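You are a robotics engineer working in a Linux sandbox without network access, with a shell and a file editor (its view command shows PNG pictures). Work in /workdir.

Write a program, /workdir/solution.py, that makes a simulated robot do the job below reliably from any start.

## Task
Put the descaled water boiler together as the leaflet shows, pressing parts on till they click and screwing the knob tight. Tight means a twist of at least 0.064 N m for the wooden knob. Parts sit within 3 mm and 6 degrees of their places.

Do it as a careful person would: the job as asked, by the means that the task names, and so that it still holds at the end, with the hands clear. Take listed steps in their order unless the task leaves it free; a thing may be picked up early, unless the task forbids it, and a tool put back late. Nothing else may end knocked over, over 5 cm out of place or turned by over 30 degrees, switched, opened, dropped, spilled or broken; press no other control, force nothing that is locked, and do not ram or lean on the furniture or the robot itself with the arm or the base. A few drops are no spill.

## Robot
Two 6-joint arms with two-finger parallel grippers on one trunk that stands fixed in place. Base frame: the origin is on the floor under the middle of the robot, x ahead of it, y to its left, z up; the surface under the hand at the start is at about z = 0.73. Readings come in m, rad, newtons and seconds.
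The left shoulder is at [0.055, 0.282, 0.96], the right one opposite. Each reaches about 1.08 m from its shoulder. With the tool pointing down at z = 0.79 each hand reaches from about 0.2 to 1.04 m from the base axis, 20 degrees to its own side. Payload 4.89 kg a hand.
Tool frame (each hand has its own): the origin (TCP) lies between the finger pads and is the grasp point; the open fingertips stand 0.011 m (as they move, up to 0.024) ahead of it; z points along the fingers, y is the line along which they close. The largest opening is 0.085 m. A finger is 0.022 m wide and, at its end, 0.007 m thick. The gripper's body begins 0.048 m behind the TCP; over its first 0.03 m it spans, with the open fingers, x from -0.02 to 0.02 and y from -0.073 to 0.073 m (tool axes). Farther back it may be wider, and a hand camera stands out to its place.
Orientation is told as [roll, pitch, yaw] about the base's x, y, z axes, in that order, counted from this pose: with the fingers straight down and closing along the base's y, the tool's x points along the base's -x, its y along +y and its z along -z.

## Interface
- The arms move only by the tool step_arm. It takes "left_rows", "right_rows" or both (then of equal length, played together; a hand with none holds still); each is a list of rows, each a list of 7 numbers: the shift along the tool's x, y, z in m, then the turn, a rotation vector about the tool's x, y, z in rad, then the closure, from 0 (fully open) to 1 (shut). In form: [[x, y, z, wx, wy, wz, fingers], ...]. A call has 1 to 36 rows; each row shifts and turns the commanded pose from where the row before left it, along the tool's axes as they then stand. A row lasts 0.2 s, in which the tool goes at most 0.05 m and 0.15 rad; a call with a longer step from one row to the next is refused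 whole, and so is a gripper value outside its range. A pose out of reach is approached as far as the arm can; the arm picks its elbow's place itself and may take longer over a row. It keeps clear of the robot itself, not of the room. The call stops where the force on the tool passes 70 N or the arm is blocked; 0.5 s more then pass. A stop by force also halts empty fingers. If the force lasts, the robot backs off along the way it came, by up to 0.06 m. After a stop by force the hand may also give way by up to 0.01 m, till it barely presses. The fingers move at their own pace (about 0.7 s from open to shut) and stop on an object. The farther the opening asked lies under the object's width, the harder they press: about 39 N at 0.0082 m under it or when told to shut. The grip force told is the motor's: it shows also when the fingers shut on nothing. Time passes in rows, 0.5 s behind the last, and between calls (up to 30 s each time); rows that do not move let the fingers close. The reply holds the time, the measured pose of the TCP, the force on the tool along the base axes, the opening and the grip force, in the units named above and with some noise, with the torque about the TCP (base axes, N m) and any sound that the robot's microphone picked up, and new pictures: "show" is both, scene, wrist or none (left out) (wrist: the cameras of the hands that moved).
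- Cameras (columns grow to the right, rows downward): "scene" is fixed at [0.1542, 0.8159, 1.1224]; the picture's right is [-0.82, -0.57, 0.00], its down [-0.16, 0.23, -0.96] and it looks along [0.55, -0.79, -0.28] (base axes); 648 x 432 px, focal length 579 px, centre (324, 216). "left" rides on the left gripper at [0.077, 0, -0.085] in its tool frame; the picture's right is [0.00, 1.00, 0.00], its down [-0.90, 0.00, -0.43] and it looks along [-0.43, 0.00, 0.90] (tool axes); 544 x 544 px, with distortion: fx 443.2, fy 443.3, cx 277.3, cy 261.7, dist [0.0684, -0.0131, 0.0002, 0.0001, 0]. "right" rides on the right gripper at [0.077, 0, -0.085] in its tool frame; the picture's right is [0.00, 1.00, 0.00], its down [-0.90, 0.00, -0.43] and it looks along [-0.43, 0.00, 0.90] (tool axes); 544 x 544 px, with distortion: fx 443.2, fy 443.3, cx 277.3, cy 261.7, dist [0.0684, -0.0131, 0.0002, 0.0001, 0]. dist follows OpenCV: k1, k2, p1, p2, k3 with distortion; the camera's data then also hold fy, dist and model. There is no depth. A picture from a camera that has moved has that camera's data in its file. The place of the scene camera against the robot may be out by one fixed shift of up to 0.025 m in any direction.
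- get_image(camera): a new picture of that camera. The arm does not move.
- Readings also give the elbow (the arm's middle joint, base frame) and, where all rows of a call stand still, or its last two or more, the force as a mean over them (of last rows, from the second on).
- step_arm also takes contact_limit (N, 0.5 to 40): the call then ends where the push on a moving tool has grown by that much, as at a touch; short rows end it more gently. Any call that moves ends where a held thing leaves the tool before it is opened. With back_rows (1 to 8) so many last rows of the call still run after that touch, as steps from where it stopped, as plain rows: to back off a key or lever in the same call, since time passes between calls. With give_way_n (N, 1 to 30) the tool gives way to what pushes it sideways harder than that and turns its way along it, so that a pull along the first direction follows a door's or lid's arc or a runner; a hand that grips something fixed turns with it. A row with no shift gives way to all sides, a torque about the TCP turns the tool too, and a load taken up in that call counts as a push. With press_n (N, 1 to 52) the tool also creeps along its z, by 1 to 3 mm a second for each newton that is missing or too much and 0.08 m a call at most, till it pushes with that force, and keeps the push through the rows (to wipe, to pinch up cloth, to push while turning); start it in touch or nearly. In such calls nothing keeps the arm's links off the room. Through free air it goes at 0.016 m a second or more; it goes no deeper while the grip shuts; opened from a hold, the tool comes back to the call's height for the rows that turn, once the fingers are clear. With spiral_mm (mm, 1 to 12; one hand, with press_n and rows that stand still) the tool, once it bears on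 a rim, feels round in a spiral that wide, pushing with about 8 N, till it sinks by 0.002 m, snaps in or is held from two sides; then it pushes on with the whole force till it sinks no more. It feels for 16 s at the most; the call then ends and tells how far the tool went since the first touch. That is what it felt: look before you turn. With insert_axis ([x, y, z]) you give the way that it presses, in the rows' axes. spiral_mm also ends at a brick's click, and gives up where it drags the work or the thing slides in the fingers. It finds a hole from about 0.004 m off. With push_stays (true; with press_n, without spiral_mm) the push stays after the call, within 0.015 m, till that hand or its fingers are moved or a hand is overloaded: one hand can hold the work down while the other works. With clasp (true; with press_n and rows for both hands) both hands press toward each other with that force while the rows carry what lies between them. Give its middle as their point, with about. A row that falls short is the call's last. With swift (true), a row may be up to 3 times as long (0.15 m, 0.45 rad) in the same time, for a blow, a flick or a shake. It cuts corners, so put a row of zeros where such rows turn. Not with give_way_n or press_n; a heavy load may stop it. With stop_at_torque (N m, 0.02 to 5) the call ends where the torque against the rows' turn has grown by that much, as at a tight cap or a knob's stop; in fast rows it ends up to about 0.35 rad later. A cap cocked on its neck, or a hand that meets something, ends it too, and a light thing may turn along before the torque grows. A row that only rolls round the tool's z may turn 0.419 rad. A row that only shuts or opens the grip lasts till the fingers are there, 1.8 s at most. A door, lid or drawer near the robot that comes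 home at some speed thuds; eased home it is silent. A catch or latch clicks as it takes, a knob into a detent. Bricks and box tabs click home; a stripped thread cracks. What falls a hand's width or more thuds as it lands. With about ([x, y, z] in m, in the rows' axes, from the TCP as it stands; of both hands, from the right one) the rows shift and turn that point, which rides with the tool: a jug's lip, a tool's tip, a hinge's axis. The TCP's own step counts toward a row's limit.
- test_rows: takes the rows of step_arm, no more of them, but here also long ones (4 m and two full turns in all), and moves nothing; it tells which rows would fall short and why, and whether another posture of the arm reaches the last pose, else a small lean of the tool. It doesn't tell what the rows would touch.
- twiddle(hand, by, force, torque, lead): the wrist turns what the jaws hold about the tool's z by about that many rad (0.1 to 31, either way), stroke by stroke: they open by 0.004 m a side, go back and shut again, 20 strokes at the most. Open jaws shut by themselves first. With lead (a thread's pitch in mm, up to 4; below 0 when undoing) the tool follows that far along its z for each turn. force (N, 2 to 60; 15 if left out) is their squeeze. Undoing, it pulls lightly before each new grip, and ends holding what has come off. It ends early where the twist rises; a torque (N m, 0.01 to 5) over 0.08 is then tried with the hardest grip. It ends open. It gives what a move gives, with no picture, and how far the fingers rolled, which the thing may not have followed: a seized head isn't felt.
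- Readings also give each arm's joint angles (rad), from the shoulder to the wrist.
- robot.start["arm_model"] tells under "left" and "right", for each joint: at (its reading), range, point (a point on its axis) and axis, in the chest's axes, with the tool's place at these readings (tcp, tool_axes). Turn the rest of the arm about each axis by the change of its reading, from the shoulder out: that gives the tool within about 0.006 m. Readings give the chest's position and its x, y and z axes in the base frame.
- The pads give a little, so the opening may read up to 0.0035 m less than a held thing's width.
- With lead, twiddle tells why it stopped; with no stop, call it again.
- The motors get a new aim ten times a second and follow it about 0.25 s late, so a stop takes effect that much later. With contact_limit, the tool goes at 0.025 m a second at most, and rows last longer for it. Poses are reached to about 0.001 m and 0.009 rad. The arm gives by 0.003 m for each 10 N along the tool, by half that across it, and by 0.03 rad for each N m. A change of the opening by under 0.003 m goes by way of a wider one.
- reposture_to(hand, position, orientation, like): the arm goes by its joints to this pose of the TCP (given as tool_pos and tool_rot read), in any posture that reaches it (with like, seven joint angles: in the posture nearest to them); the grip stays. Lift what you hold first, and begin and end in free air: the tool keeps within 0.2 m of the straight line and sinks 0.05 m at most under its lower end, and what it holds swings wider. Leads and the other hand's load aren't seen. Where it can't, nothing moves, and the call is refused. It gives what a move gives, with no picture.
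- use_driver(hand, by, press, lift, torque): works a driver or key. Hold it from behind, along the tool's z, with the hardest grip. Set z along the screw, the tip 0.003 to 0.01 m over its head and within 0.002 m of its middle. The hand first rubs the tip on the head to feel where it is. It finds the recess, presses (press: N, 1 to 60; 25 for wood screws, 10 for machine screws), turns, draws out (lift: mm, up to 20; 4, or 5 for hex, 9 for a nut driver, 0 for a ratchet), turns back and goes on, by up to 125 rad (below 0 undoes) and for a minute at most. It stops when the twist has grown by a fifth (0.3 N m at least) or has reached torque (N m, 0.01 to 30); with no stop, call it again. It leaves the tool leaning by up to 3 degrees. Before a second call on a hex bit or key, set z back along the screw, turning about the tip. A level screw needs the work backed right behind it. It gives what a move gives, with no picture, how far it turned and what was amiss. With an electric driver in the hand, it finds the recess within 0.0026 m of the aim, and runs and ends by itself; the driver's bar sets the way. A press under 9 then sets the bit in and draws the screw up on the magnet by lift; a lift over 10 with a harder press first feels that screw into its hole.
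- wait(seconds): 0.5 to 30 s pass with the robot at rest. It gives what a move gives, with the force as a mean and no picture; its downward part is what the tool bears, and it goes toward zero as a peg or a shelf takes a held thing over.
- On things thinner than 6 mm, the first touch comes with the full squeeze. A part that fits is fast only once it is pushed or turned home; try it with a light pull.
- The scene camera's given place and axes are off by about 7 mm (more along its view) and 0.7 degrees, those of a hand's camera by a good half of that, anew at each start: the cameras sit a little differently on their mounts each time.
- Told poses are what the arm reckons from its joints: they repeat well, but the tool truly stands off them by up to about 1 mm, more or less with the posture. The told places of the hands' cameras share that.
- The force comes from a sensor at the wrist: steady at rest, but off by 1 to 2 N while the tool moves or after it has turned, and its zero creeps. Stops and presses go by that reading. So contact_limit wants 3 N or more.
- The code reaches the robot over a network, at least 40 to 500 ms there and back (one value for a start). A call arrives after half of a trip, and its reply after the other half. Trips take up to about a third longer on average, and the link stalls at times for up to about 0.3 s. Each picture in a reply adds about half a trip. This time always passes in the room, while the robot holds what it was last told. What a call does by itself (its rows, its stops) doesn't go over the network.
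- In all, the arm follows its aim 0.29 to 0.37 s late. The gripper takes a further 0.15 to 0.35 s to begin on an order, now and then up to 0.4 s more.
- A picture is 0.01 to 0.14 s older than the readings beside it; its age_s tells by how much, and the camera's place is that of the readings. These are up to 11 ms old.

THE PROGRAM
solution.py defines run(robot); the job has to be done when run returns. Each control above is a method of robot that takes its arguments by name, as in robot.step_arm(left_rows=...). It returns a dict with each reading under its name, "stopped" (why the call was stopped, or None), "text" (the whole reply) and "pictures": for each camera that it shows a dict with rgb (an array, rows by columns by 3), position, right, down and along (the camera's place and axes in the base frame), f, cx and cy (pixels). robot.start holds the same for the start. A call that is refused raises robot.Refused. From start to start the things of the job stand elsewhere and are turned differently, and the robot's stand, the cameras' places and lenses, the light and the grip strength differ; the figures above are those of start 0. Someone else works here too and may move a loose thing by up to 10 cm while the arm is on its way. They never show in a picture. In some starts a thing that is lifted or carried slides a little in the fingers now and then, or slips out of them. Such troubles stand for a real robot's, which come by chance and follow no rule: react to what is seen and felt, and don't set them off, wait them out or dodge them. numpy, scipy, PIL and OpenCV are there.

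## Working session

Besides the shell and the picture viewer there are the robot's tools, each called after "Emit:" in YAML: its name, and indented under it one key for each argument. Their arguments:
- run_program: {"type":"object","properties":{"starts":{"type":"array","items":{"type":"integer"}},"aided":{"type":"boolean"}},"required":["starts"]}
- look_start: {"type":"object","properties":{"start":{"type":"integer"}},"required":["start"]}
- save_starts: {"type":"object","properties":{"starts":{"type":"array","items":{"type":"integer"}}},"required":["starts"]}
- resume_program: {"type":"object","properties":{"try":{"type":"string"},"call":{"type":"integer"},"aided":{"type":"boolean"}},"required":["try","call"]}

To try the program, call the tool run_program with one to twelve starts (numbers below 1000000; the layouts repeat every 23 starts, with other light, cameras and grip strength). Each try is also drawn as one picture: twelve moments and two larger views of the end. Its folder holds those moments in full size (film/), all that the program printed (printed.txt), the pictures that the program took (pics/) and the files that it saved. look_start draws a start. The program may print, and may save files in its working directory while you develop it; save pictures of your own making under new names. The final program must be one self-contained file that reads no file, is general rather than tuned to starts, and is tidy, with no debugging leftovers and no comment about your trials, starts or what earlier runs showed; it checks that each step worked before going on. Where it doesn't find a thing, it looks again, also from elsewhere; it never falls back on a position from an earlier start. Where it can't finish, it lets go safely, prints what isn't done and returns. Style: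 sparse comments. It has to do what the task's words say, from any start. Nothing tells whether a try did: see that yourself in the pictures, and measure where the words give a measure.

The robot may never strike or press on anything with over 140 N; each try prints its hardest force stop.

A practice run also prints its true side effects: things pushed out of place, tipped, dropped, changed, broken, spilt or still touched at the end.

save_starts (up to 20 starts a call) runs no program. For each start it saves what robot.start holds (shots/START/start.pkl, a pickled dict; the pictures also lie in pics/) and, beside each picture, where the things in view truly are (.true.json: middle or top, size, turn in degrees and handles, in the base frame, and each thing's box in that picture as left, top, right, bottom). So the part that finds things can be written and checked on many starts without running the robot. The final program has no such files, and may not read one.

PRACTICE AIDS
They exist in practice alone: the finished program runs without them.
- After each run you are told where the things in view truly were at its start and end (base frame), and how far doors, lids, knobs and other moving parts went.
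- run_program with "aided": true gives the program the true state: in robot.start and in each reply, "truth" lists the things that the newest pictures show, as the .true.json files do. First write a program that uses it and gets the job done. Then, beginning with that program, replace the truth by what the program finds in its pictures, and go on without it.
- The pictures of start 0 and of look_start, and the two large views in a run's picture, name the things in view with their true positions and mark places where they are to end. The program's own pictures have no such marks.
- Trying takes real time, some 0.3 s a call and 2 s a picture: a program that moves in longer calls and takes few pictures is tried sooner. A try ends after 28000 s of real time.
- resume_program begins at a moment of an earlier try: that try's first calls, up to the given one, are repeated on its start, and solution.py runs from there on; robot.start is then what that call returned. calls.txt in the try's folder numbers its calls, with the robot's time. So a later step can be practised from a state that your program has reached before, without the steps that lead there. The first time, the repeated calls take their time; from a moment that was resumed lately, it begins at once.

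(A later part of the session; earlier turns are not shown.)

Emit:
run_program:
  starts: [1,3]
  aided: true

```text
start 1: the program ran to its end; ended at 875 s after 434 calls; force stops 0; side effects: none; picture: runs/013_start1/film.png
truly, at the start (base frame, m): water boiler body middle [0.654, 0.031, 0.8], turned -94.0 degrees; scale filter middle [0.6, 0.22, 0.742], turned 104.0 degrees; steam tube middle [0.533, 0.206, 0.789], turned -89.0 degrees; water boiler handle middle [0.587, -0.19, 0.75], turned -89.0 degrees; switch cover middle [0.477, -0.376, 0.747], turned 77.0 degrees; lamp lens middle [0.692, -0.214, 0.748], turned -58.0 degrees; water boiler lid middle [0.701, 0.371, 0.756], turned -99.0 degrees; wooden knob middle [0.569, 0.352, 0.749], turned 146.0 degrees; boiler lid board middle [0.602, 0.297, 0.744], turned -89.0 degrees; boiler handle board middle [0.604, -0.242, 0.738], turned -89.0 degrees; cup middle [0.864, -0.117, 0.767], turned -86.0 degrees; saucer middle [0.863, -0.1, 0.741], turned -90.0 degrees
truly, at the end (base frame, m): water boiler body middle [0.656, 0.03, 0.8], turned -93.0 degrees; scale filter middle [0.658, 0.062, 0.825], turned -93.0 degrees; steam tube middle [0.655, 0.002, 0.805], turned -165.0 degrees; water boiler handle middle [0.65, -0.068, 0.807], turned -94.0 degrees; switch cover middle [0.65, -0.074, 0.872], turned 87.0 degrees; lamp lens middle [0.691, -0.214, 0.748], turned -60.0 degrees; water boiler lid middle [0.701, 0.371, 0.756], turned -99.0 degrees; wooden knob middle [0.569, 0.352, 0.749], turned 146.0 degrees
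truly, parts that move: kettle lid turns from 0 (shut) to 82 (open) degrees: -0 at the start, -0 to -0 on the way, -0 at the end; kettle switch turns from 0 (shut) to 14 (open) degrees: 0 at the start, 0 to 0 on the way, 0 at the end
trying again: the handle does not go in
trying again: the lamp lens does not go in
trying again: the lamp lens does not go in
trying again: the lamp lens does not go in
trying again: the lamp lens does not go in
giving up: too many tries
fitted 4 pics 74 cpu 58

start 3: the program ran to its end; ended at 732 s after 256 calls; force stops 0; side effects: none; picture: runs/013_start3/film.png
truly, at the start (base frame, m): water boiler body middle [0.738, 0.115, 0.8], turned -111.0 degrees; scale filter middle [0.638, 0.252, 0.739], turned 52.0 degrees; steam tube middle [0.66, 0.314, 0.789], turned -99.0 degrees; water boiler handle middle [0.71, -0.103, 0.75], turned -93.0 degrees; switch cover middle [0.557, -0.177, 0.738], turned 79.0 degrees; lamp lens middle [0.618, -0.235, 0.748], turned 144.0 degrees; water boiler lid middle [0.765, 0.3, 0.756], turned 50.0 degrees; wooden knob middle [0.686, 0.45, 0.749], turned 29.0 degrees; boiler lid board middle [0.743, 0.391, 0.744], turned -99.0 degrees; boiler handle board middle [0.723, -0.156, 0.738], turned -93.0 degrees
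truly, at the end (base frame, m): water boiler body middle [0.745, 0.117, 0.8], turned -72.0 degrees; water boiler handle middle [0.776, 0.023, 0.807], turned -72.0 degrees; switch cover middle [0.778, 0.017, 0.872], turned -72.0 degrees; lamp lens middle [0.769, 0.046, 0.872], turned -131.0 degrees; water boiler lid middle [0.745, 0.118, 0.882], turned 68.0 degrees; wooden knob middle [0.745, 0.118, 0.903], turned 18.0 degrees
truly, parts that move: kettle lid turns from 0 (shut) to 82 (open) degrees: -0 at the start, -0 to -0 on the way, -0 at the end
trying again: the handle has moved
fitted 7 pics 73 cpu 55
```

```bash
cd /workdir && W=150 ./lg 13 3 | tail -n +18 | grep -v " direct \| hover "; t=$(grep "HARD$" runs/013_start3/log.txt | cut -d' ' -f1); ./lg 13 3 $t $((t+17)) | cut -c1-110 | tail -8
```

```text
138 body 28 0.63 [0.1 0.2] 0.0
144 probe 0 0 over 37.0 short 35.7 [0.4 0.4] 
149 body 29 0.73 [-0.  -0.3] 0.0
149 sits 29 0.66 [ 0.2 -0.  -0.2]
157 push 10 -0.1 
160 push 22 -0.2 
164 push 38 -0.2 
167 HARD
184 HARD END 
191 close steam tube 30 [(0.81, 1.0), (0.75, 1.0), (0.31, 0.0), (0.28, -0.0)] 1 [0.6595 0.3139 0.7383] 0.0 TRUTH [-0.5 -0.1  0.8] tilt 0.0/0
191 plan ('left', array([  0.,   0., 109.]), array([ 0.,  0., -1.]), array([-0., -0., -1.]), array([-1., -0.,  0.]))
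204 in hand 33 0.6 [ 0. -0. -0.] [-0.1 -0.1 -0. ] TRUTH [-0.3  0.3  0.2] tilt 0.1/0
204 body 33 0.64 [ 0.8 -0.3] -0.5
209 in hand 34 0.56 [-0.  0.  0.] [-0.1 -0.3 -0. ] TRUTH [-0.2  0.   0.4] tilt 0.4/0
209 body 34 0.44 [-0.2 -0.5] 0.1
215 probe 0 0 over 1.5 short -4.5 [-0.   0.1] 
217 push 10 0.7 snap
237 close handle 35 [(0.59, 0.0), (0.56, 0.0), (0.4, -0.0), (0.33, -0.0)] 1 [0.6386 0.0005 0.7495] [ -2.8  90.  -90. ] TRUTH [ 0.2 -0.  -0.5] tilt 90.
237 detour 3.52 [0.6106 0.0174 0.75  ] [-30.  90. -90.]
237 plan ('right', array([127.8, -13.8,  82. ]), array([-0.,  1., -0.]), array([ 0., -0., -1.]), array([-1.  ,  0.08, -0.  ]))
246 TROUBLE the handle has moved
256 close handle 38 [(0.2, -0.0), (0.19, -0.0), (0.18, -0.0), (0.17, -0.0)] 0.9 [ 0.7888 -0.2107  0.7501] [-179.9   90.   -90. ] TRUTH [-79.   22.1   
267 close handle 40 [(0.56, -0.0), (0.5, 0.0), (0.34, 0.0), (0.33, -0.0)] 1 [ 0.7166 -0.0316  0.7493] [ -1.3  90.  -90. ] TRUTH [-0.1 -0.1 -0.7] tilt 
267 detour 3.56 [0.6106 0.0174 0.75  ] [-30.  90. -90.]
267 plan ('right', array([127.8, -13.8,  82. ]), array([-0.,  1., -0.]), array([-0.,  0., -1.]), array([-1.  ,  0.05,  0.  ]))
280 in hand 43 0.36 [-0.7  0.  -0. ] [-0.  -0.  -0.1] TRUTH [-1.6  1.1  3.5] tilt 89.9/90
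292 close handle 44 [(0.59, -0.0), (0.54, 0.0), (0.31, 0.0), (0.3, -0.0)] 1 [0.6141 0.0173 0.7496] [-30.5  90.  -90. ] TRUTH [ 0.4  0.3 -0.4] tilt 90.
292 plan ('right', array([128.1, -12.6,  91.8]), array([-0.02,  0.71, -0.71]), array([-0.6 ,  0.38, -0.71]), array([-0.6 ,  0.38,  0.71]))
309 in hand 47 0.48 [-1.   0.  -0.1] [-0.1  0.9  0.1] TRUTH [ 0.7 -0.4  0.8] tilt 1.1/0
322 aside 48 0.57 [ 1.1  0.6 -0. ] [-0.1 -1.2 -0.1] TRUTH [ 0.3 -0.4  0.5] tilt 1.4/1
322 body 48 0.69 [0.2 0.7] -0.2
324 aside 49 0.55 [-0.  -0.2  0.2] [-0.1  0.2  0.1] TRUTH [-0.   0.2  0.1] tilt 0.5/0
324 body 49 0.68 [-0. -0.] -0.0
331 probe 0 0 over 2.7 short -10.0 [ 1.1 -0.5] 
343 body 50 0.69 [ 0.1 -0.4] 0.3
343 sits 50 0.64 [-0.1 -0.4 -0.9]
350 push 10 -0.5 snap
359 close switch cover 51 [(0.52, -0.0), (0.51, -0.0), (0.46, -0.0), (0.38, -0.0)] 1 [ 0.5667 -0.1783  0.7378] [170.  90. -90.] TRUTH [ 0.3  0.3 -0.2]
359 plan ('left', array([  0. , -16.2,  30.2]), array([ 0.  ,  0.71, -0.71]), array([ 0.7 , -0.12, -0.71]), array([ 0.7 , -0.12,  0.71]))
386 in hand 54 0.52 [-0.5  0.   0.2] [ 0.   0.3 -0.1] TRUTH [ 1.  -0.6  0.3] tilt 0.3/0
386 body 54 0.53 [ 1.  -0.3] 0.0
388 in hand 55 0.51 [ 0.1  0.1 -0. ] [ 0.   0.3 -0. ] TRUTH [ 1.3 -0.5  0.3] tilt 0.4/0
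388 body 55 0.5 [-0.1  0.3] 0.2
392 probe 0 0 over 4.5 short 3.9 [-0.  -0.8] 
399 body 56 0.73 [-0.9 -0. ] -0.2
399 sits 56 0.49 [-0.   0.1  3.9]
405 push 10 0.9 snap
420 close lamp lens 57 [(0.75, 1.0), (0.4, -1.0), (0.38, 0.0), (0.35, 0.0)] 1 [ 0.6175 -0.2356  0.7375] -0.0 TRUTH [-0.5 -0.6 -0.5] tilt 0.0/0
420 plan ('right', array([ 0. ,  0. , 32.2]), array([ 0.,  0., -1.]), array([ 0.,  0., -1.]), array([-1.,  0., -0.]))
436 in hand 60 0.52 [-0.2  0.1  0.1] [ 0.  -0.2  0. ] TRUTH [ 0.   0.2 -0.3] tilt 0.2/1
436 body 60 0.59 [-0.   0.5] 0.3
438 in hand 61 0.48 [ 0.3 -0.1  0.2] [ 0.  -0.2 -0. ] TRUTH [-0.4  0.1 -1.4] tilt 0.3/1
438 body 61 0.57 [-0.3  0. ] -0.0
442 probe 0 0 over 1.2 short 1.7 [ 0.3 -0.7] 
447 body 62 0.65 [ 0.1 -0.3] -0.1
447 sits 62 0.48 [ 0.  -0.  -0.4]
453 push 10 -0.5 snap
472 close lid 63 [(0.78, 1.0), (0.72, 1.0)] 1 [0.765  0.2996 0.7376] -0.0 TRUTH [ 0.  -0.4 -0.1] tilt 0.0/0
472 plan ('left', array([ 0. ,  0. , 43.3]), array([ 0.,  0., -1.]), array([-0.,  0., -1.]), array([-1.,  0.,  0.]))
484 in hand 66 0.62 [-0.  -0.1  0.1] [ 0.1 -0.  -0. ] TRUTH [-0.   0.4 -0.5] tilt 0.1/0
484 body 66 0.5 [-0.2 -1.4] 0.0
487 in hand 67 0.62 [-0.   0.1  0.1] [ 0.  -0.1  0. ] TRUTH [-0.4 -0.  -0.6] tilt 0.1/0
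487 body 67 0.45 [0.3 0.6] 0.2
493 probe 0 0 over 1.7 short -10.0 [-0.1 -0.5] 
495 push 10 1.0 
498 push 22 0.1 snap
510 close knob 68 [(0.71, 1.0), (0.68, 1.0), (0.34, -0.0), (0.33, -0.0)] 1 [0.686  0.4505 0.7374] 0.0 TRUTH [ 0.   0.5 -0.3] tilt 0.0/0
510 plan ('left', array([ 0. ,  0. , 32.9]), array([ 0.,  0., -1.]), array([ 0.,  0., -1.]), array([-0.87, -0.5 , -0.  ]))
524 in hand 71 0.59 [-0.1  0.   0.2] [ 0.  -0.2  0. ] TRUTH [ 0.3  0.3 -0.5] tilt 0.3/0
524 body 71 0.58 [0.1 0.4] -0.3
526 in hand 72 0.58 [-0.2  0.   0.2] [ 0.   0.1 -0. ] TRUTH [ 0.4 -0.5 -1.5] tilt 0.3/0
526 body 72 0.54 [0.4 0.2] 0.1
530 probe 0 0 over 5.8 short -10.0 [ 0.1 -0.2] 
536 thread 2.5  [ 0.3  0.  -0.3]
543 probe 1.2 0.0 over 8.6 short -10.0 [0.3 0.4] 
549 thread 2.5  [ 1.9 -0.1 -1.2]
556 probe 1.2 1.0 over 8.8 short -10.0 [-0.7  0.7] 
562 thread 2.5 stopped in row 7 (left hand): the force on the tool changed by as much as was asked; the commanded pose now lies on the row's line, as 
562 twiddle [  4.6044   2.5911 201.7764]  15.708 
562 twiddle [  5.5044   3.0911 201.4764]  15.708 
562 twiddle [  4.7044   2.6911 201.1764] the twist at the wrist rose to the torque asked for 2.304 
170    mv l 10  [0.751  0.1479 0.8817] err [ 0.   0.1 -2.1] 5 F [-1.  0. 10.] gap 0.0  
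172    mv l 10  [0.751  0.1478 0.8816] err [ 0.  -0.1 -0.1] 3 F [-3.  2. 20.] gap 0.0  
175    mv l 10  [0.7511 0.1478 0.8816] err [0.1 0.  0. ] 5 F [-5.  2. 30.] gap 0.0  
178    mv l 10  [0.7518 0.1478 0.8817] err [0.7 0.  0.1] 2 F [-9.  2. 40.] gap 0.0  
181    mv l 10  [0.7518 0.1476 0.8816] err [ 0.  -0.2 -0.1] 4 F [-9.  4. 47.] gap 0.0  
183    mv l 10  [0.7519 0.1475 0.8816] err [ 0.1 -0.1  0. ] 7 F [-10.   4.  53.] gap 0.0  
184    mv l 1  [0.7509 0.1482 0.8949] err [  0.    0.2 -27. ] 13 F [-0. -0. -0.] gap 0.0  
184 HARD END 
```

```bash
cd /workdir && W=150 ./lg 13 1 | grep -A88 "close handle" | head -90 | grep -v " direct \| hover " | sed 's/short -10.0//'
```

```text
213 close handle 31 [(0.55, 0.0), (0.5, 0.0), (0.34, -0.0), (0.3, -0.0)] 1 [ 0.5091 -0.0914  0.7494] [  0.9  90.  -90. ] TRUTH [ 0.3 -0.1 -0.6] tilt 9
213 plan ('right', array([128.1, -13. ,  92.1]), array([-0.02,  0.71, -0.71]), array([-0.71,  0.01, -0.71]), array([-0.71,  0.01,  0.71]))
232 in hand 34 0.46 [-0.8  0.  -0. ] [-0.   0.5  0. ] TRUTH [ 1.3 -0.5  0.4] tilt 0.2/0
245 aside 35 0.64 [0.7 0.7 0.7] [ 0.1 -0.8  0. ] TRUTH [ 1.3  0.3 -0.9] tilt 0.5/0
245 body 35 0.68 [0.1 0.1] -0.0
247 aside 36 0.64 [0.1 0.1 0.2] [-0. -0. -0.] TRUTH [ 1.1  0.4 -0.5] tilt 0.2/0
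247 body 36 0.7 [-0.1 -0.3] 0.0
252 probe 0 0 over 13.0  [ 0.5 -0.8] 
256 probe 1.2 0.0 over 15.2  [1.3 0.2] 
260 probe 1.2 1.0 over 15.5  [0.3 1.7] 
264 probe 1.2 2.1 over 15.6  [-0.5  1.7] 
268 probe 1.2 3.1 over 14.8  [-0.8  0.2] 
272 probe 1.2 4.2 over 15.1  [-0.4 -0.6] 
277 probe 1.2 5.2 over 10.6  [ 0.8 -0.8] 
281 probe 2.4 0.0 over 15.6  [3.1 0.6] 
285 probe 2.4 0.6 over 15.7  [2.4 1.3] 
289 probe 2.4 1.3 over 15.4  [0.7 2.3] 
293 probe 2.4 1.9 over 15.7  [-0.4  2.7] 
297 probe 2.4 2.5 over 15.7  [-1.7  1.7] 
300 probe 2.4 3.1 over 15.9  [-1.7  0.2] 
304 probe 2.4 3.8 over 15.7  [-1.3 -1. ] 
309 probe 2.4 4.4 over 12.9  [-0.6 -1.6] 
314 probe 2.4 5.0 over 10.1  [-0.2 -1.4] 
318 probe 2.4 5.7 over 15.8  [ 1.9 -1.6] 
318 TROUBLE the handle does not go in
330 in hand 37 0.44 [-0.8 -0.  -0.1] [-0.1  0.3  0.3] TRUTH [ 0.3 -0.  -2.1] tilt 90.3/91
348 close handle 38 [(0.65, 0.0), (0.6, 0.0), (0.31, 0.0), (0.3, 0.0)] 1 [ 0.5092 -0.0919  0.7494] [  1.  90. -90.] TRUTH [ 0.6 -0.4 -0.6] tilt 90.0/9
348 plan ('right', array([128.1, -13. ,  92.1]), array([-0.02,  0.71, -0.71]), array([-0.71,  0.01, -0.71]), array([-0.71,  0.01,  0.71]))
363 in hand 41 0.46 [-0.9  0.  -0. ] [-0.1  0.5  0. ] TRUTH [ 0.5 -0.5  0.6] tilt 0.6/0
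374 aside 42 0.64 [0.7 0.6 0.1] [ 0.1 -1.2 -0.1] TRUTH [ 0.9  0.3 -0.3] tilt 1.0/0
374 body 42 0.69 [-0.7 -0. ] -0.4
377 aside 43 0.67 [0.4 0.5 0.8] [ 0.  -0.   0.1] TRUTH [ 0.5  0.1 -0.7] tilt 0.2/1
377 body 43 0.69 [0.  0.1] -0.1
381 probe 0 0 over 14.1  [ 0.7 -0.6] 
385 probe 1.2 0.0 over 14.7  [ 1.3 -0.1] 
389 probe 1.2 1.0 over 15.5  [0.5 1.3] 
393 probe 1.2 2.1 over 15.5  [-0.5  1.5] 
397 probe 1.2 3.1 over 16.0  [-0.8  0.4] 
401 probe 1.2 4.2 over 15.8  [-0.2 -0.7] 
408 probe 1.2 5.2 over 2.7  [ 0.4 -0.5] 
420 body 44 0.66 [-0.6 -1.3] 0.4
420 sits 44 0.59 [ 0.2  0.  -2.5]
428 push 10 -0.7 snap
437 close switch cover 45 [(0.6, 1.0), (0.56, 1.0), (0.44, 1.0), (0.41, 1.0)] 1 [ 0.4773 -0.3766  0.7373] -103.4 TRUTH [ 0.3 -0.6 -0.2] tilt 0.0/0
437 plan ('right', array([ 0. ,  0. , 32.4]), array([ 0.,  0., -1.]), array([-0.,  0., -1.]), array([-0.97,  0.23,  0.  ]))
454 in hand 48 0.31 [ 0.3 -0.1  0.1] [-0.   0.9  0. ] TRUTH [-0.5 -0.2  0.8] tilt 1.0/1
454 body 48 0.52 [-0.2 -0.2] 0.2
457 in hand 49 0.46 [-0.7 -0.   0. ] [-0.  -0.5  0. ] TRUTH [-0.2 -0.4  0.8] tilt 0.7/2
457 body 49 0.53 [ 0.1 -0.1] 0.2
461 probe 0 0 over 7.4 short 1.4 [-0.4 -0.5] 
464 probe 1.2 0.0 over 9.9 short 1.4 [1.6 0.7] 
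467 probe 1.2 1.0 over 10.0 short 1.4 [0.7 1.3] 
470 probe 1.2 2.1 over 10.0 short 1.4 [-0.3  1.1] 
475 probe 1.2 3.1 over 2.3 short 1.4 [-0.5 -1. ] snap
485 close lamp lens 50 [(0.69, 1.0), (0.64, 1.0), (0.46, -1.0), (0.41, -0.0)] 1 [ 0.6928 -0.2148  0.7373] -0.0 TRUTH [ 0.8 -0.8 -0.7] tilt 0.0/0
485 plan ('right', array([ 0. ,  0. , 32.2]), array([ 0.,  0., -1.]), array([-0., -0., -1.]), array([-1.,  0.,  0.]))
498 in hand 53 0.52 [-0.7 -0.1  0.3] [ 0.  -0.4  0. ] TRUTH [ 1.2 -0.1 -1. ] tilt 0.5/0
498 body 53 0.49 [0.3 0.3] -0.1
501 in hand 54 0.6 [0.1 0.  0.1] [-0.  -0.1 -0. ] TRUTH [ 1.  -0.1 -1.3] tilt 0.2/1
501 body 54 0.48 [0.1 0.4] 0.1
506 probe 0 0 over 4.4 short 0.8 [-0.4 -0.8] 
510 probe 1.2 0.0 over 6.2 short 0.8 [1.6 0.3] 
514 probe 1.2 1.0 over 6.2 short 0.8 [0.5 0.9] 
518 probe 1.2 2.1 over 6.2 short 0.8 [-0.8  1.4] 
522 probe 1.2 3.1 over 6.5 short 0.8 [-1.7  0.5] 
526 probe 1.2 4.2 over 4.3 short 0.8 [-0.4 -1.1] 
529 probe 1.2 5.2 over 8.0 short 0.8 [ 0.5 -1.3] 
533 probe 2.4 0.0 over 6.3 short 0.8 [2.4 0.1] 
536 probe 2.4 0.6 over 6.3 short 0.8 [1.9 1.8] 
540 probe 2.4 1.3 over 6.2 short 0.8 [0.9 2.3] 
544 probe 2.4 1.9 over 6.4 short 0.8 [-0.9  1.6] 
547 probe 2.4 2.5 over 6.4 short 0.8 [-2.3  1.4] 
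551 probe 2.4 3.1 over 6.3 short 0.8 [-2.1  0.2] 
554 probe 2.4 3.8 over 7.8 short 0.8 [-2.2 -1.1] 
557 probe 2.4 4.4 over 10.2 short 0.8 [-0.9 -2.3] 
560 probe 2.4 5.0 over 10.2 short 0.8 [ 0.4 -2.9] 
563 probe 2.4 5.7 over 8.0 short 0.8 [ 2.  -1.3] 
563 TROUBLE the lamp lens does not go in
567 in hand 55 0.63 [-0.4 -0.   0.2] [ 0.  -0.3  0. ] TRUTH [ 1.4 -0.8 -1.8] tilt 0.2/1
583 close lamp lens 56 [(0.68, 1.0), (0.66, 1.0), (0.39, 0.0), (0.38, -1.0)] 1 [ 0.6912 -0.2149  0.7379] 0.0 TRUTH [ 0.2 -0.9 -0.1] tilt 0.0/0
583 plan ('right', array([ 0. ,  0. , 32.2]), array([ 0.,  0., -1.]), array([-0., -0., -1.]), array([-1., -0.,  0.]))
```

```bash
cd /workdir && ls && wc -l src/*.py dev/*.py && cat build.sh && cat src/a_base.py src/b_shape.py
```

```text
build.sh
dev
lg
pics
runs
shots
solution.py
src
start0
tools
v
    97 src/a_base.py
   172 src/b_shape.py
   136 src/c_parts.py
   131 src/d_view.py
   234 src/e_fit.py
   136 src/f_hand.py
    87 src/g_room.py
   123 src/h_grip.py
   227 src/i_bench.py
   310 src/j_job.py
    15 dev/e1.py
    29 dev/e2.py
    49 dev/e3.py
    18 dev/e4.py
    21 dev/e5.py
    31 dev/e6.py
    18 dev/e7.py
    12 dev/e8.py
    59 dev/lib0.py
    78 dev/lib1.py
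    35 dev/rec.py
  2018 total
#!/bin/bash
cd /workdir; cat src/*.py "$@" > solution.py
"""Puts the water boiler together: filter, steam tube, handle, switch cover, lamp lens, lid, knob."""
import contextlib
import functools
import itertools

import cv2
import numpy as np
from scipy import ndimage
from scipy.spatial import ConvexHull, cKDTree
from scipy.spatial.transform import Rotation

MM = 1e-3
DEG = np.pi / 180
X, Y, Z = np.eye(3)
DOWN = np.diag([-1.0, 1.0, -1.0])
TABLE = 0.73
BOARD_TOP = TABLE + 8 * MM
WIDE = 0.085


class Trouble(Exception):
    """A step did not work out; it can be tried again."""


class Lost(Exception):
    """The job cannot be finished."""


# ---------------------------------------------------------------- poses

def unit(v):
    v = np.asarray(v, float)
    return v / np.maximum(np.linalg.norm(v, axis=-1, keepdims=True), 1e-12)


def norm(v):
    return np.linalg.norm(v, axis=-1)


def wrap(a):
    return (a + np.pi) % (2 * np.pi) - np.pi


def rot(vec):
    return cv2.Rodrigues(np.asarray(vec, float))[0]


def rotvec(R):
    return Rotation.from_matrix(R[:3, :3]).as_rotvec()


def pose(p=(0, 0, 0), R=None):
    T = np.eye(4)
    T[:3, 3] = p
    if R is not None:
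        T[:3, :3] = R
    return T


def inv(T):
    return pose(-T[:3, :3].T @ T[:3, 3], T[:3, :3].T)


def apply(T, pts):
    return np.asarray(pts, float) @ T[:3, :3].T + T[:3, 3]


def shifted(T, d):
    return pose(T[:3, 3] + d, T[:3, :3])


def turned(T, vec, about):
    R = rot(vec)
    return pose(R @ (T[:3, 3] - about) + about, R @ T[:3, :3])


def frame(z, y):
    z = unit(z)
    y = unit(y - z * np.dot(y, z))
    return np.column_stack([np.cross(y, z), y, z])


def swing(a, b):
    """The shortest turn that takes direction a to b, as a rotation vector."""
    a, b = unit(a), unit(b)
    axis = np.cross(a, b)
    if norm(axis) < 1e-9 and a @ b < 0:
        return np.pi * unit(np.cross(a, X if abs(a[0]) < 0.9 else Y))
    return unit(axis) * np.arctan2(norm(axis), a @ b)


def heading(v):
    return np.arctan2(v[1], v[0])


def level(a):
    return np.array([np.cos(a), np.sin(a), 0.0])


# ---------------------------------------------------------------- shapes (given in mm)

def box(xs, ys, zs):
    return np.array(list(itertools.product(xs, ys, zs)), float)


def slab(xz, half):
    return np.array([(x, y, z) for x, z in xz for y in (-half, half)], float)


def rectangle(xs, ys, z):
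    return [(xs[0], ys[0], z), (xs[1], ys[0], z), (xs[1], ys[1], z), (xs[0], ys[1], z), (xs[0], ys[0], z)]


def dotted(a, b, gap):
    n = max(1, int(round(norm(b - a) / gap)))
    return a + np.outer((np.arange(n) + 0.5) / n, b - a), np.tile(unit(b - a), (n, 1))


def ring(x, r, z, gap):
    a = np.linspace(0, 2 * np.pi, int(np.clip(2 * np.pi * r / gap, 12, 140)), endpoint=False)
    return (np.column_stack([x + r * np.cos(a), r * np.sin(a), z + 0 * a]),
            np.column_stack([-np.sin(a), np.cos(a), 0 * a]))


def skin(blocks, gap):
    """Points about gap apart all over the blocks, in metres."""
    pts = []
    for block in blocks:
        for a, b, c in block[ConvexHull(block).simplices]:
            n = int(2 * norm([b - a, c - a, c - b]).max() / gap) + 1
            i, j = np.triu_indices(n + 1)
            pts.append(a + np.outer(i, b - a) / n + np.outer(n - j, c - a) / n)
    pts = np.vstack([*blocks, *pts])
    return pts[np.unique(np.rint(pts / gap), axis=0, return_index=True)[1]] * MM


class Shape:
    """Convex blocks and turned profiles (x of the axis, [(r, z), ...]), plus drawn lines, rings and wire hoops."""

    def __init__(self, blocks=(), lathes=(), lines=(), rings=(), hoops=(), plain=(), gap=1.2, smooth=False):
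        self.gap = gap * MM
        self.hoops = [(*ring(0, r * MM, z * MM, self.gap), wire * MM) for r, z, wire in hoops]
        self.blocks = [np.asarray(b, float) * MM for b in (*blocks, *plain)]
        self.lathes = [(x * MM, np.asarray(p, float) * MM) for x, p in lathes]
        hulls = [ConvexHull(b) for b in self.blocks]
        self.planes = [np.unique(h.equations.round(7), axis=0) for h in hulls]
        edges = [np.zeros((2, 0, 3))] + [self.creases(h) for h in hulls[:len(blocks)]]
        for line in lines:
            line = np.asarray(line, float) * MM
            edges += [dotted(a, b, self.gap) for a, b in zip(line, line[1:])]
        edges += [ring(x * MM, r * MM, z * MM, self.gap) for x, r, z in rings]
        self.points = np.vstack([e[0] for e in edges])
        self.tangents = np.vstack([e[1] for e in edges])
        self.bends = [(*ring(x * MM, b[0] * MM, b[1] * MM, self.gap), np.subtract(b, a), np.subtract(c, b))
                      for x, p in lathes for a, b, c in zip(p, p[1:], p[2:]) if smooth and (x, *b) not in rings]
        self.pieces = list(self.blocks)
        for x, profile in self.lathes:
            for a, b in zip(profile, profile[1:]):
                if a[1] != b[1]:
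                    self.pieces.append(np.vstack([ring(x, *a, 3 * MM)[0], ring(x, *b, 3 * MM)[0]]))
        self.corners = np.vstack(self.pieces)
        self.middle = (self.corners.min(0) + self.corners.max(0)) / 2

    def creases(self, hull):
        found = []
        for i, neighbours in enumerate(hull.neighbors):
            for k, j in enumerate(neighbours):
                if j > i and hull.equations[i, :3] @ hull.equations[j, :3] < 0.94:
                    found.append(dotted(*hull.points[np.delete(hull.simplices[i], k)], self.gap))
        pts, tans = np.vstack([f[0] for f in found]), np.vstack([f[1] for f in found])
        u = unit(np.cross(tans, [0.31, 0.53, 0.79]))
        v = np.cross(tans, u)
        filled = sum(self.contains(pts + 0.2 * MM * (np.cos(a) * u + np.sin(a) * v)).astype(int)
                     for a in np.arange(24) * np.pi / 12)
        sharp = (abs(filled - 12) > 1) & (filled < 23)
        return pts[sharp], tans[sharp]

    def contains(self, pts):
        inside = np.zeros(len(pts), bool)
        for planes in self.planes:
            inside |= (pts @ planes[:, :3].T + planes[:, 3] < 1e-7).all(1)
        for x, profile in self.lathes:
            r, z = np.hypot(pts[:, 0] - x, pts[:, 1]), pts[:, 2]
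            odd = np.zeros(len(pts), bool)
            for (r0, z0), (r1, z1) in zip(profile, np.roll(profile, -1, 0)):
                if z0 != z1:
                    odd ^= ((z0 > z) != (z1 > z)) & (r < r0 + (z - z0) * (r1 - r0) / (z1 - z0))
            inside |= odd
        return inside

    def meets(self, pts):
        return self.contains(pts[((pts > self.corners.min(0)) & (pts < self.corners.max(0))).all(1)]).any()

    def hides(self, pts, eye):
        ray = unit(eye - pts)
        start = pts + 0.3 * MM * ray
        reach = norm(eye - pts)
        hidden = np.zeros(len(pts), bool)
        with np.errstate(divide="ignore", invalid="ignore"):
            for planes in self.planes:
                rate = ray @ planes[:, :3].T
                t = -(start @ planes[:, :3].T + planes[:, 3] + 0.02 * MM) / rate
                enter = np.where(rate < 0, t, 0).max(1)
                hidden |= (np.maximum(enter, 0) < np.where(rate >= 0, t, np.inf).min(1)) & (enter < reach)
            for x, profile in self.lathes:
                q = start - x * X
                for (r0, z0), (r1, z1) in zip(profile, profile[1:]):
                    if z0 == z1:
                        t = (z0 - q[:, 2]) / ray[:, 2]
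                        r = norm(q[:, :2] + t[:, None] * ray[:, :2])
                        hidden |= (t > 0) & (t < reach) & (r >= min(r0, r1)) & (r < max(r0, r1))
                        continue
                    slope = (r1 - r0) / (z1 - z0)
                    r, dr = r0 - 0.03 * MM + slope * (q[:, 2] - z0), slope * ray[:, 2]
                    a = (ray[:, :2] ** 2).sum(1) - dr ** 2
                    b = (q[:, :2] * ray[:, :2]).sum(1) - r * dr
                    root = np.sqrt(b * b - a * ((q[:, :2] ** 2).sum(1) - r * r))
                    for t in ((-b - root) / a, (-b + root) / a):
                        z = q[:, 2] + t * ray[:, 2]
                        hidden |= (t > 0) & (t < reach) & (z > min(z0, z1)) & (z < max(z0, z1))
        return hidden

    def outline(self, eye):
        """Points and directions of the edges seen from eye, in the shape's own frame."""
        pts, tans = [self.points], [self.tangents]
        for p, t, wire in self.hoops:
            across = wire * unit(np.cross(t, eye - p))
            pts += [p + across, p - across]
            tans += [t, t]
        for p, t, *faces in self.bends:
            before, after = (((dz * np.cross(t, Z) - dr * Z) * (eye - p)).sum(1) for dr, dz in faces)
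            pts.append(p[before * after < 0])
            tans.append(t[before * after < 0])
        for x, profile in self.lathes:
            e = eye - x * X
            for (r0, z0), (r1, z1) in zip(profile, profile[1:]):
                if z1 - z0 < 2 * MM:
                    continue
                cosine = (r0 + (r1 - r0) / (z1 - z0) * (e[2] - z0)) / max(norm(e[:2]), 1e-9)
                if abs(cosine) < 1:
                    for sign in (-1, 1):
                        out = level(heading(e) + sign * np.arccos(cosine))
                        p, t = dotted(x * X + r0 * out + z0 * Z, x * X + r1 * out + z1 * Z,
                                      max(self.gap, (z1 - z0) / 40))
                        pts.append(p)
                        tans.append(t)
        pts, tans = np.vstack(pts), np.vstack(tans)
        seen = ~self.hides(pts, eye) & (abs((unit(eye - pts) * tans).sum(1)) < 0.97)
        return pts[seen], tans[seen]


class Group:
    """Several placed shapes taken as one."""

    def __init__(self, members):
        self.members = members
        self.pieces = [apply(T, piece) for shape, T in members for piece in shape.pieces]
        self.corners = np.vstack(self.pieces)
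        self.middle = members[0][0].middle

    def hides(self, pts, eye):
        return np.any([shape.hides(apply(inv(T), pts), apply(inv(T), eye)) for shape, T in self.members], 0)

    def outline(self, eye):
        outlines = [(T, *shape.outline(apply(inv(T), eye))) for shape, T in self.members]
        pts = np.vstack([apply(T, p) for T, p, _ in outlines])
        tans = np.vstack([t @ T[:3, :3].T for T, _, t in outlines])
        seen = ~self.hides(pts, eye)
        return pts[seen], tans[seen]
```

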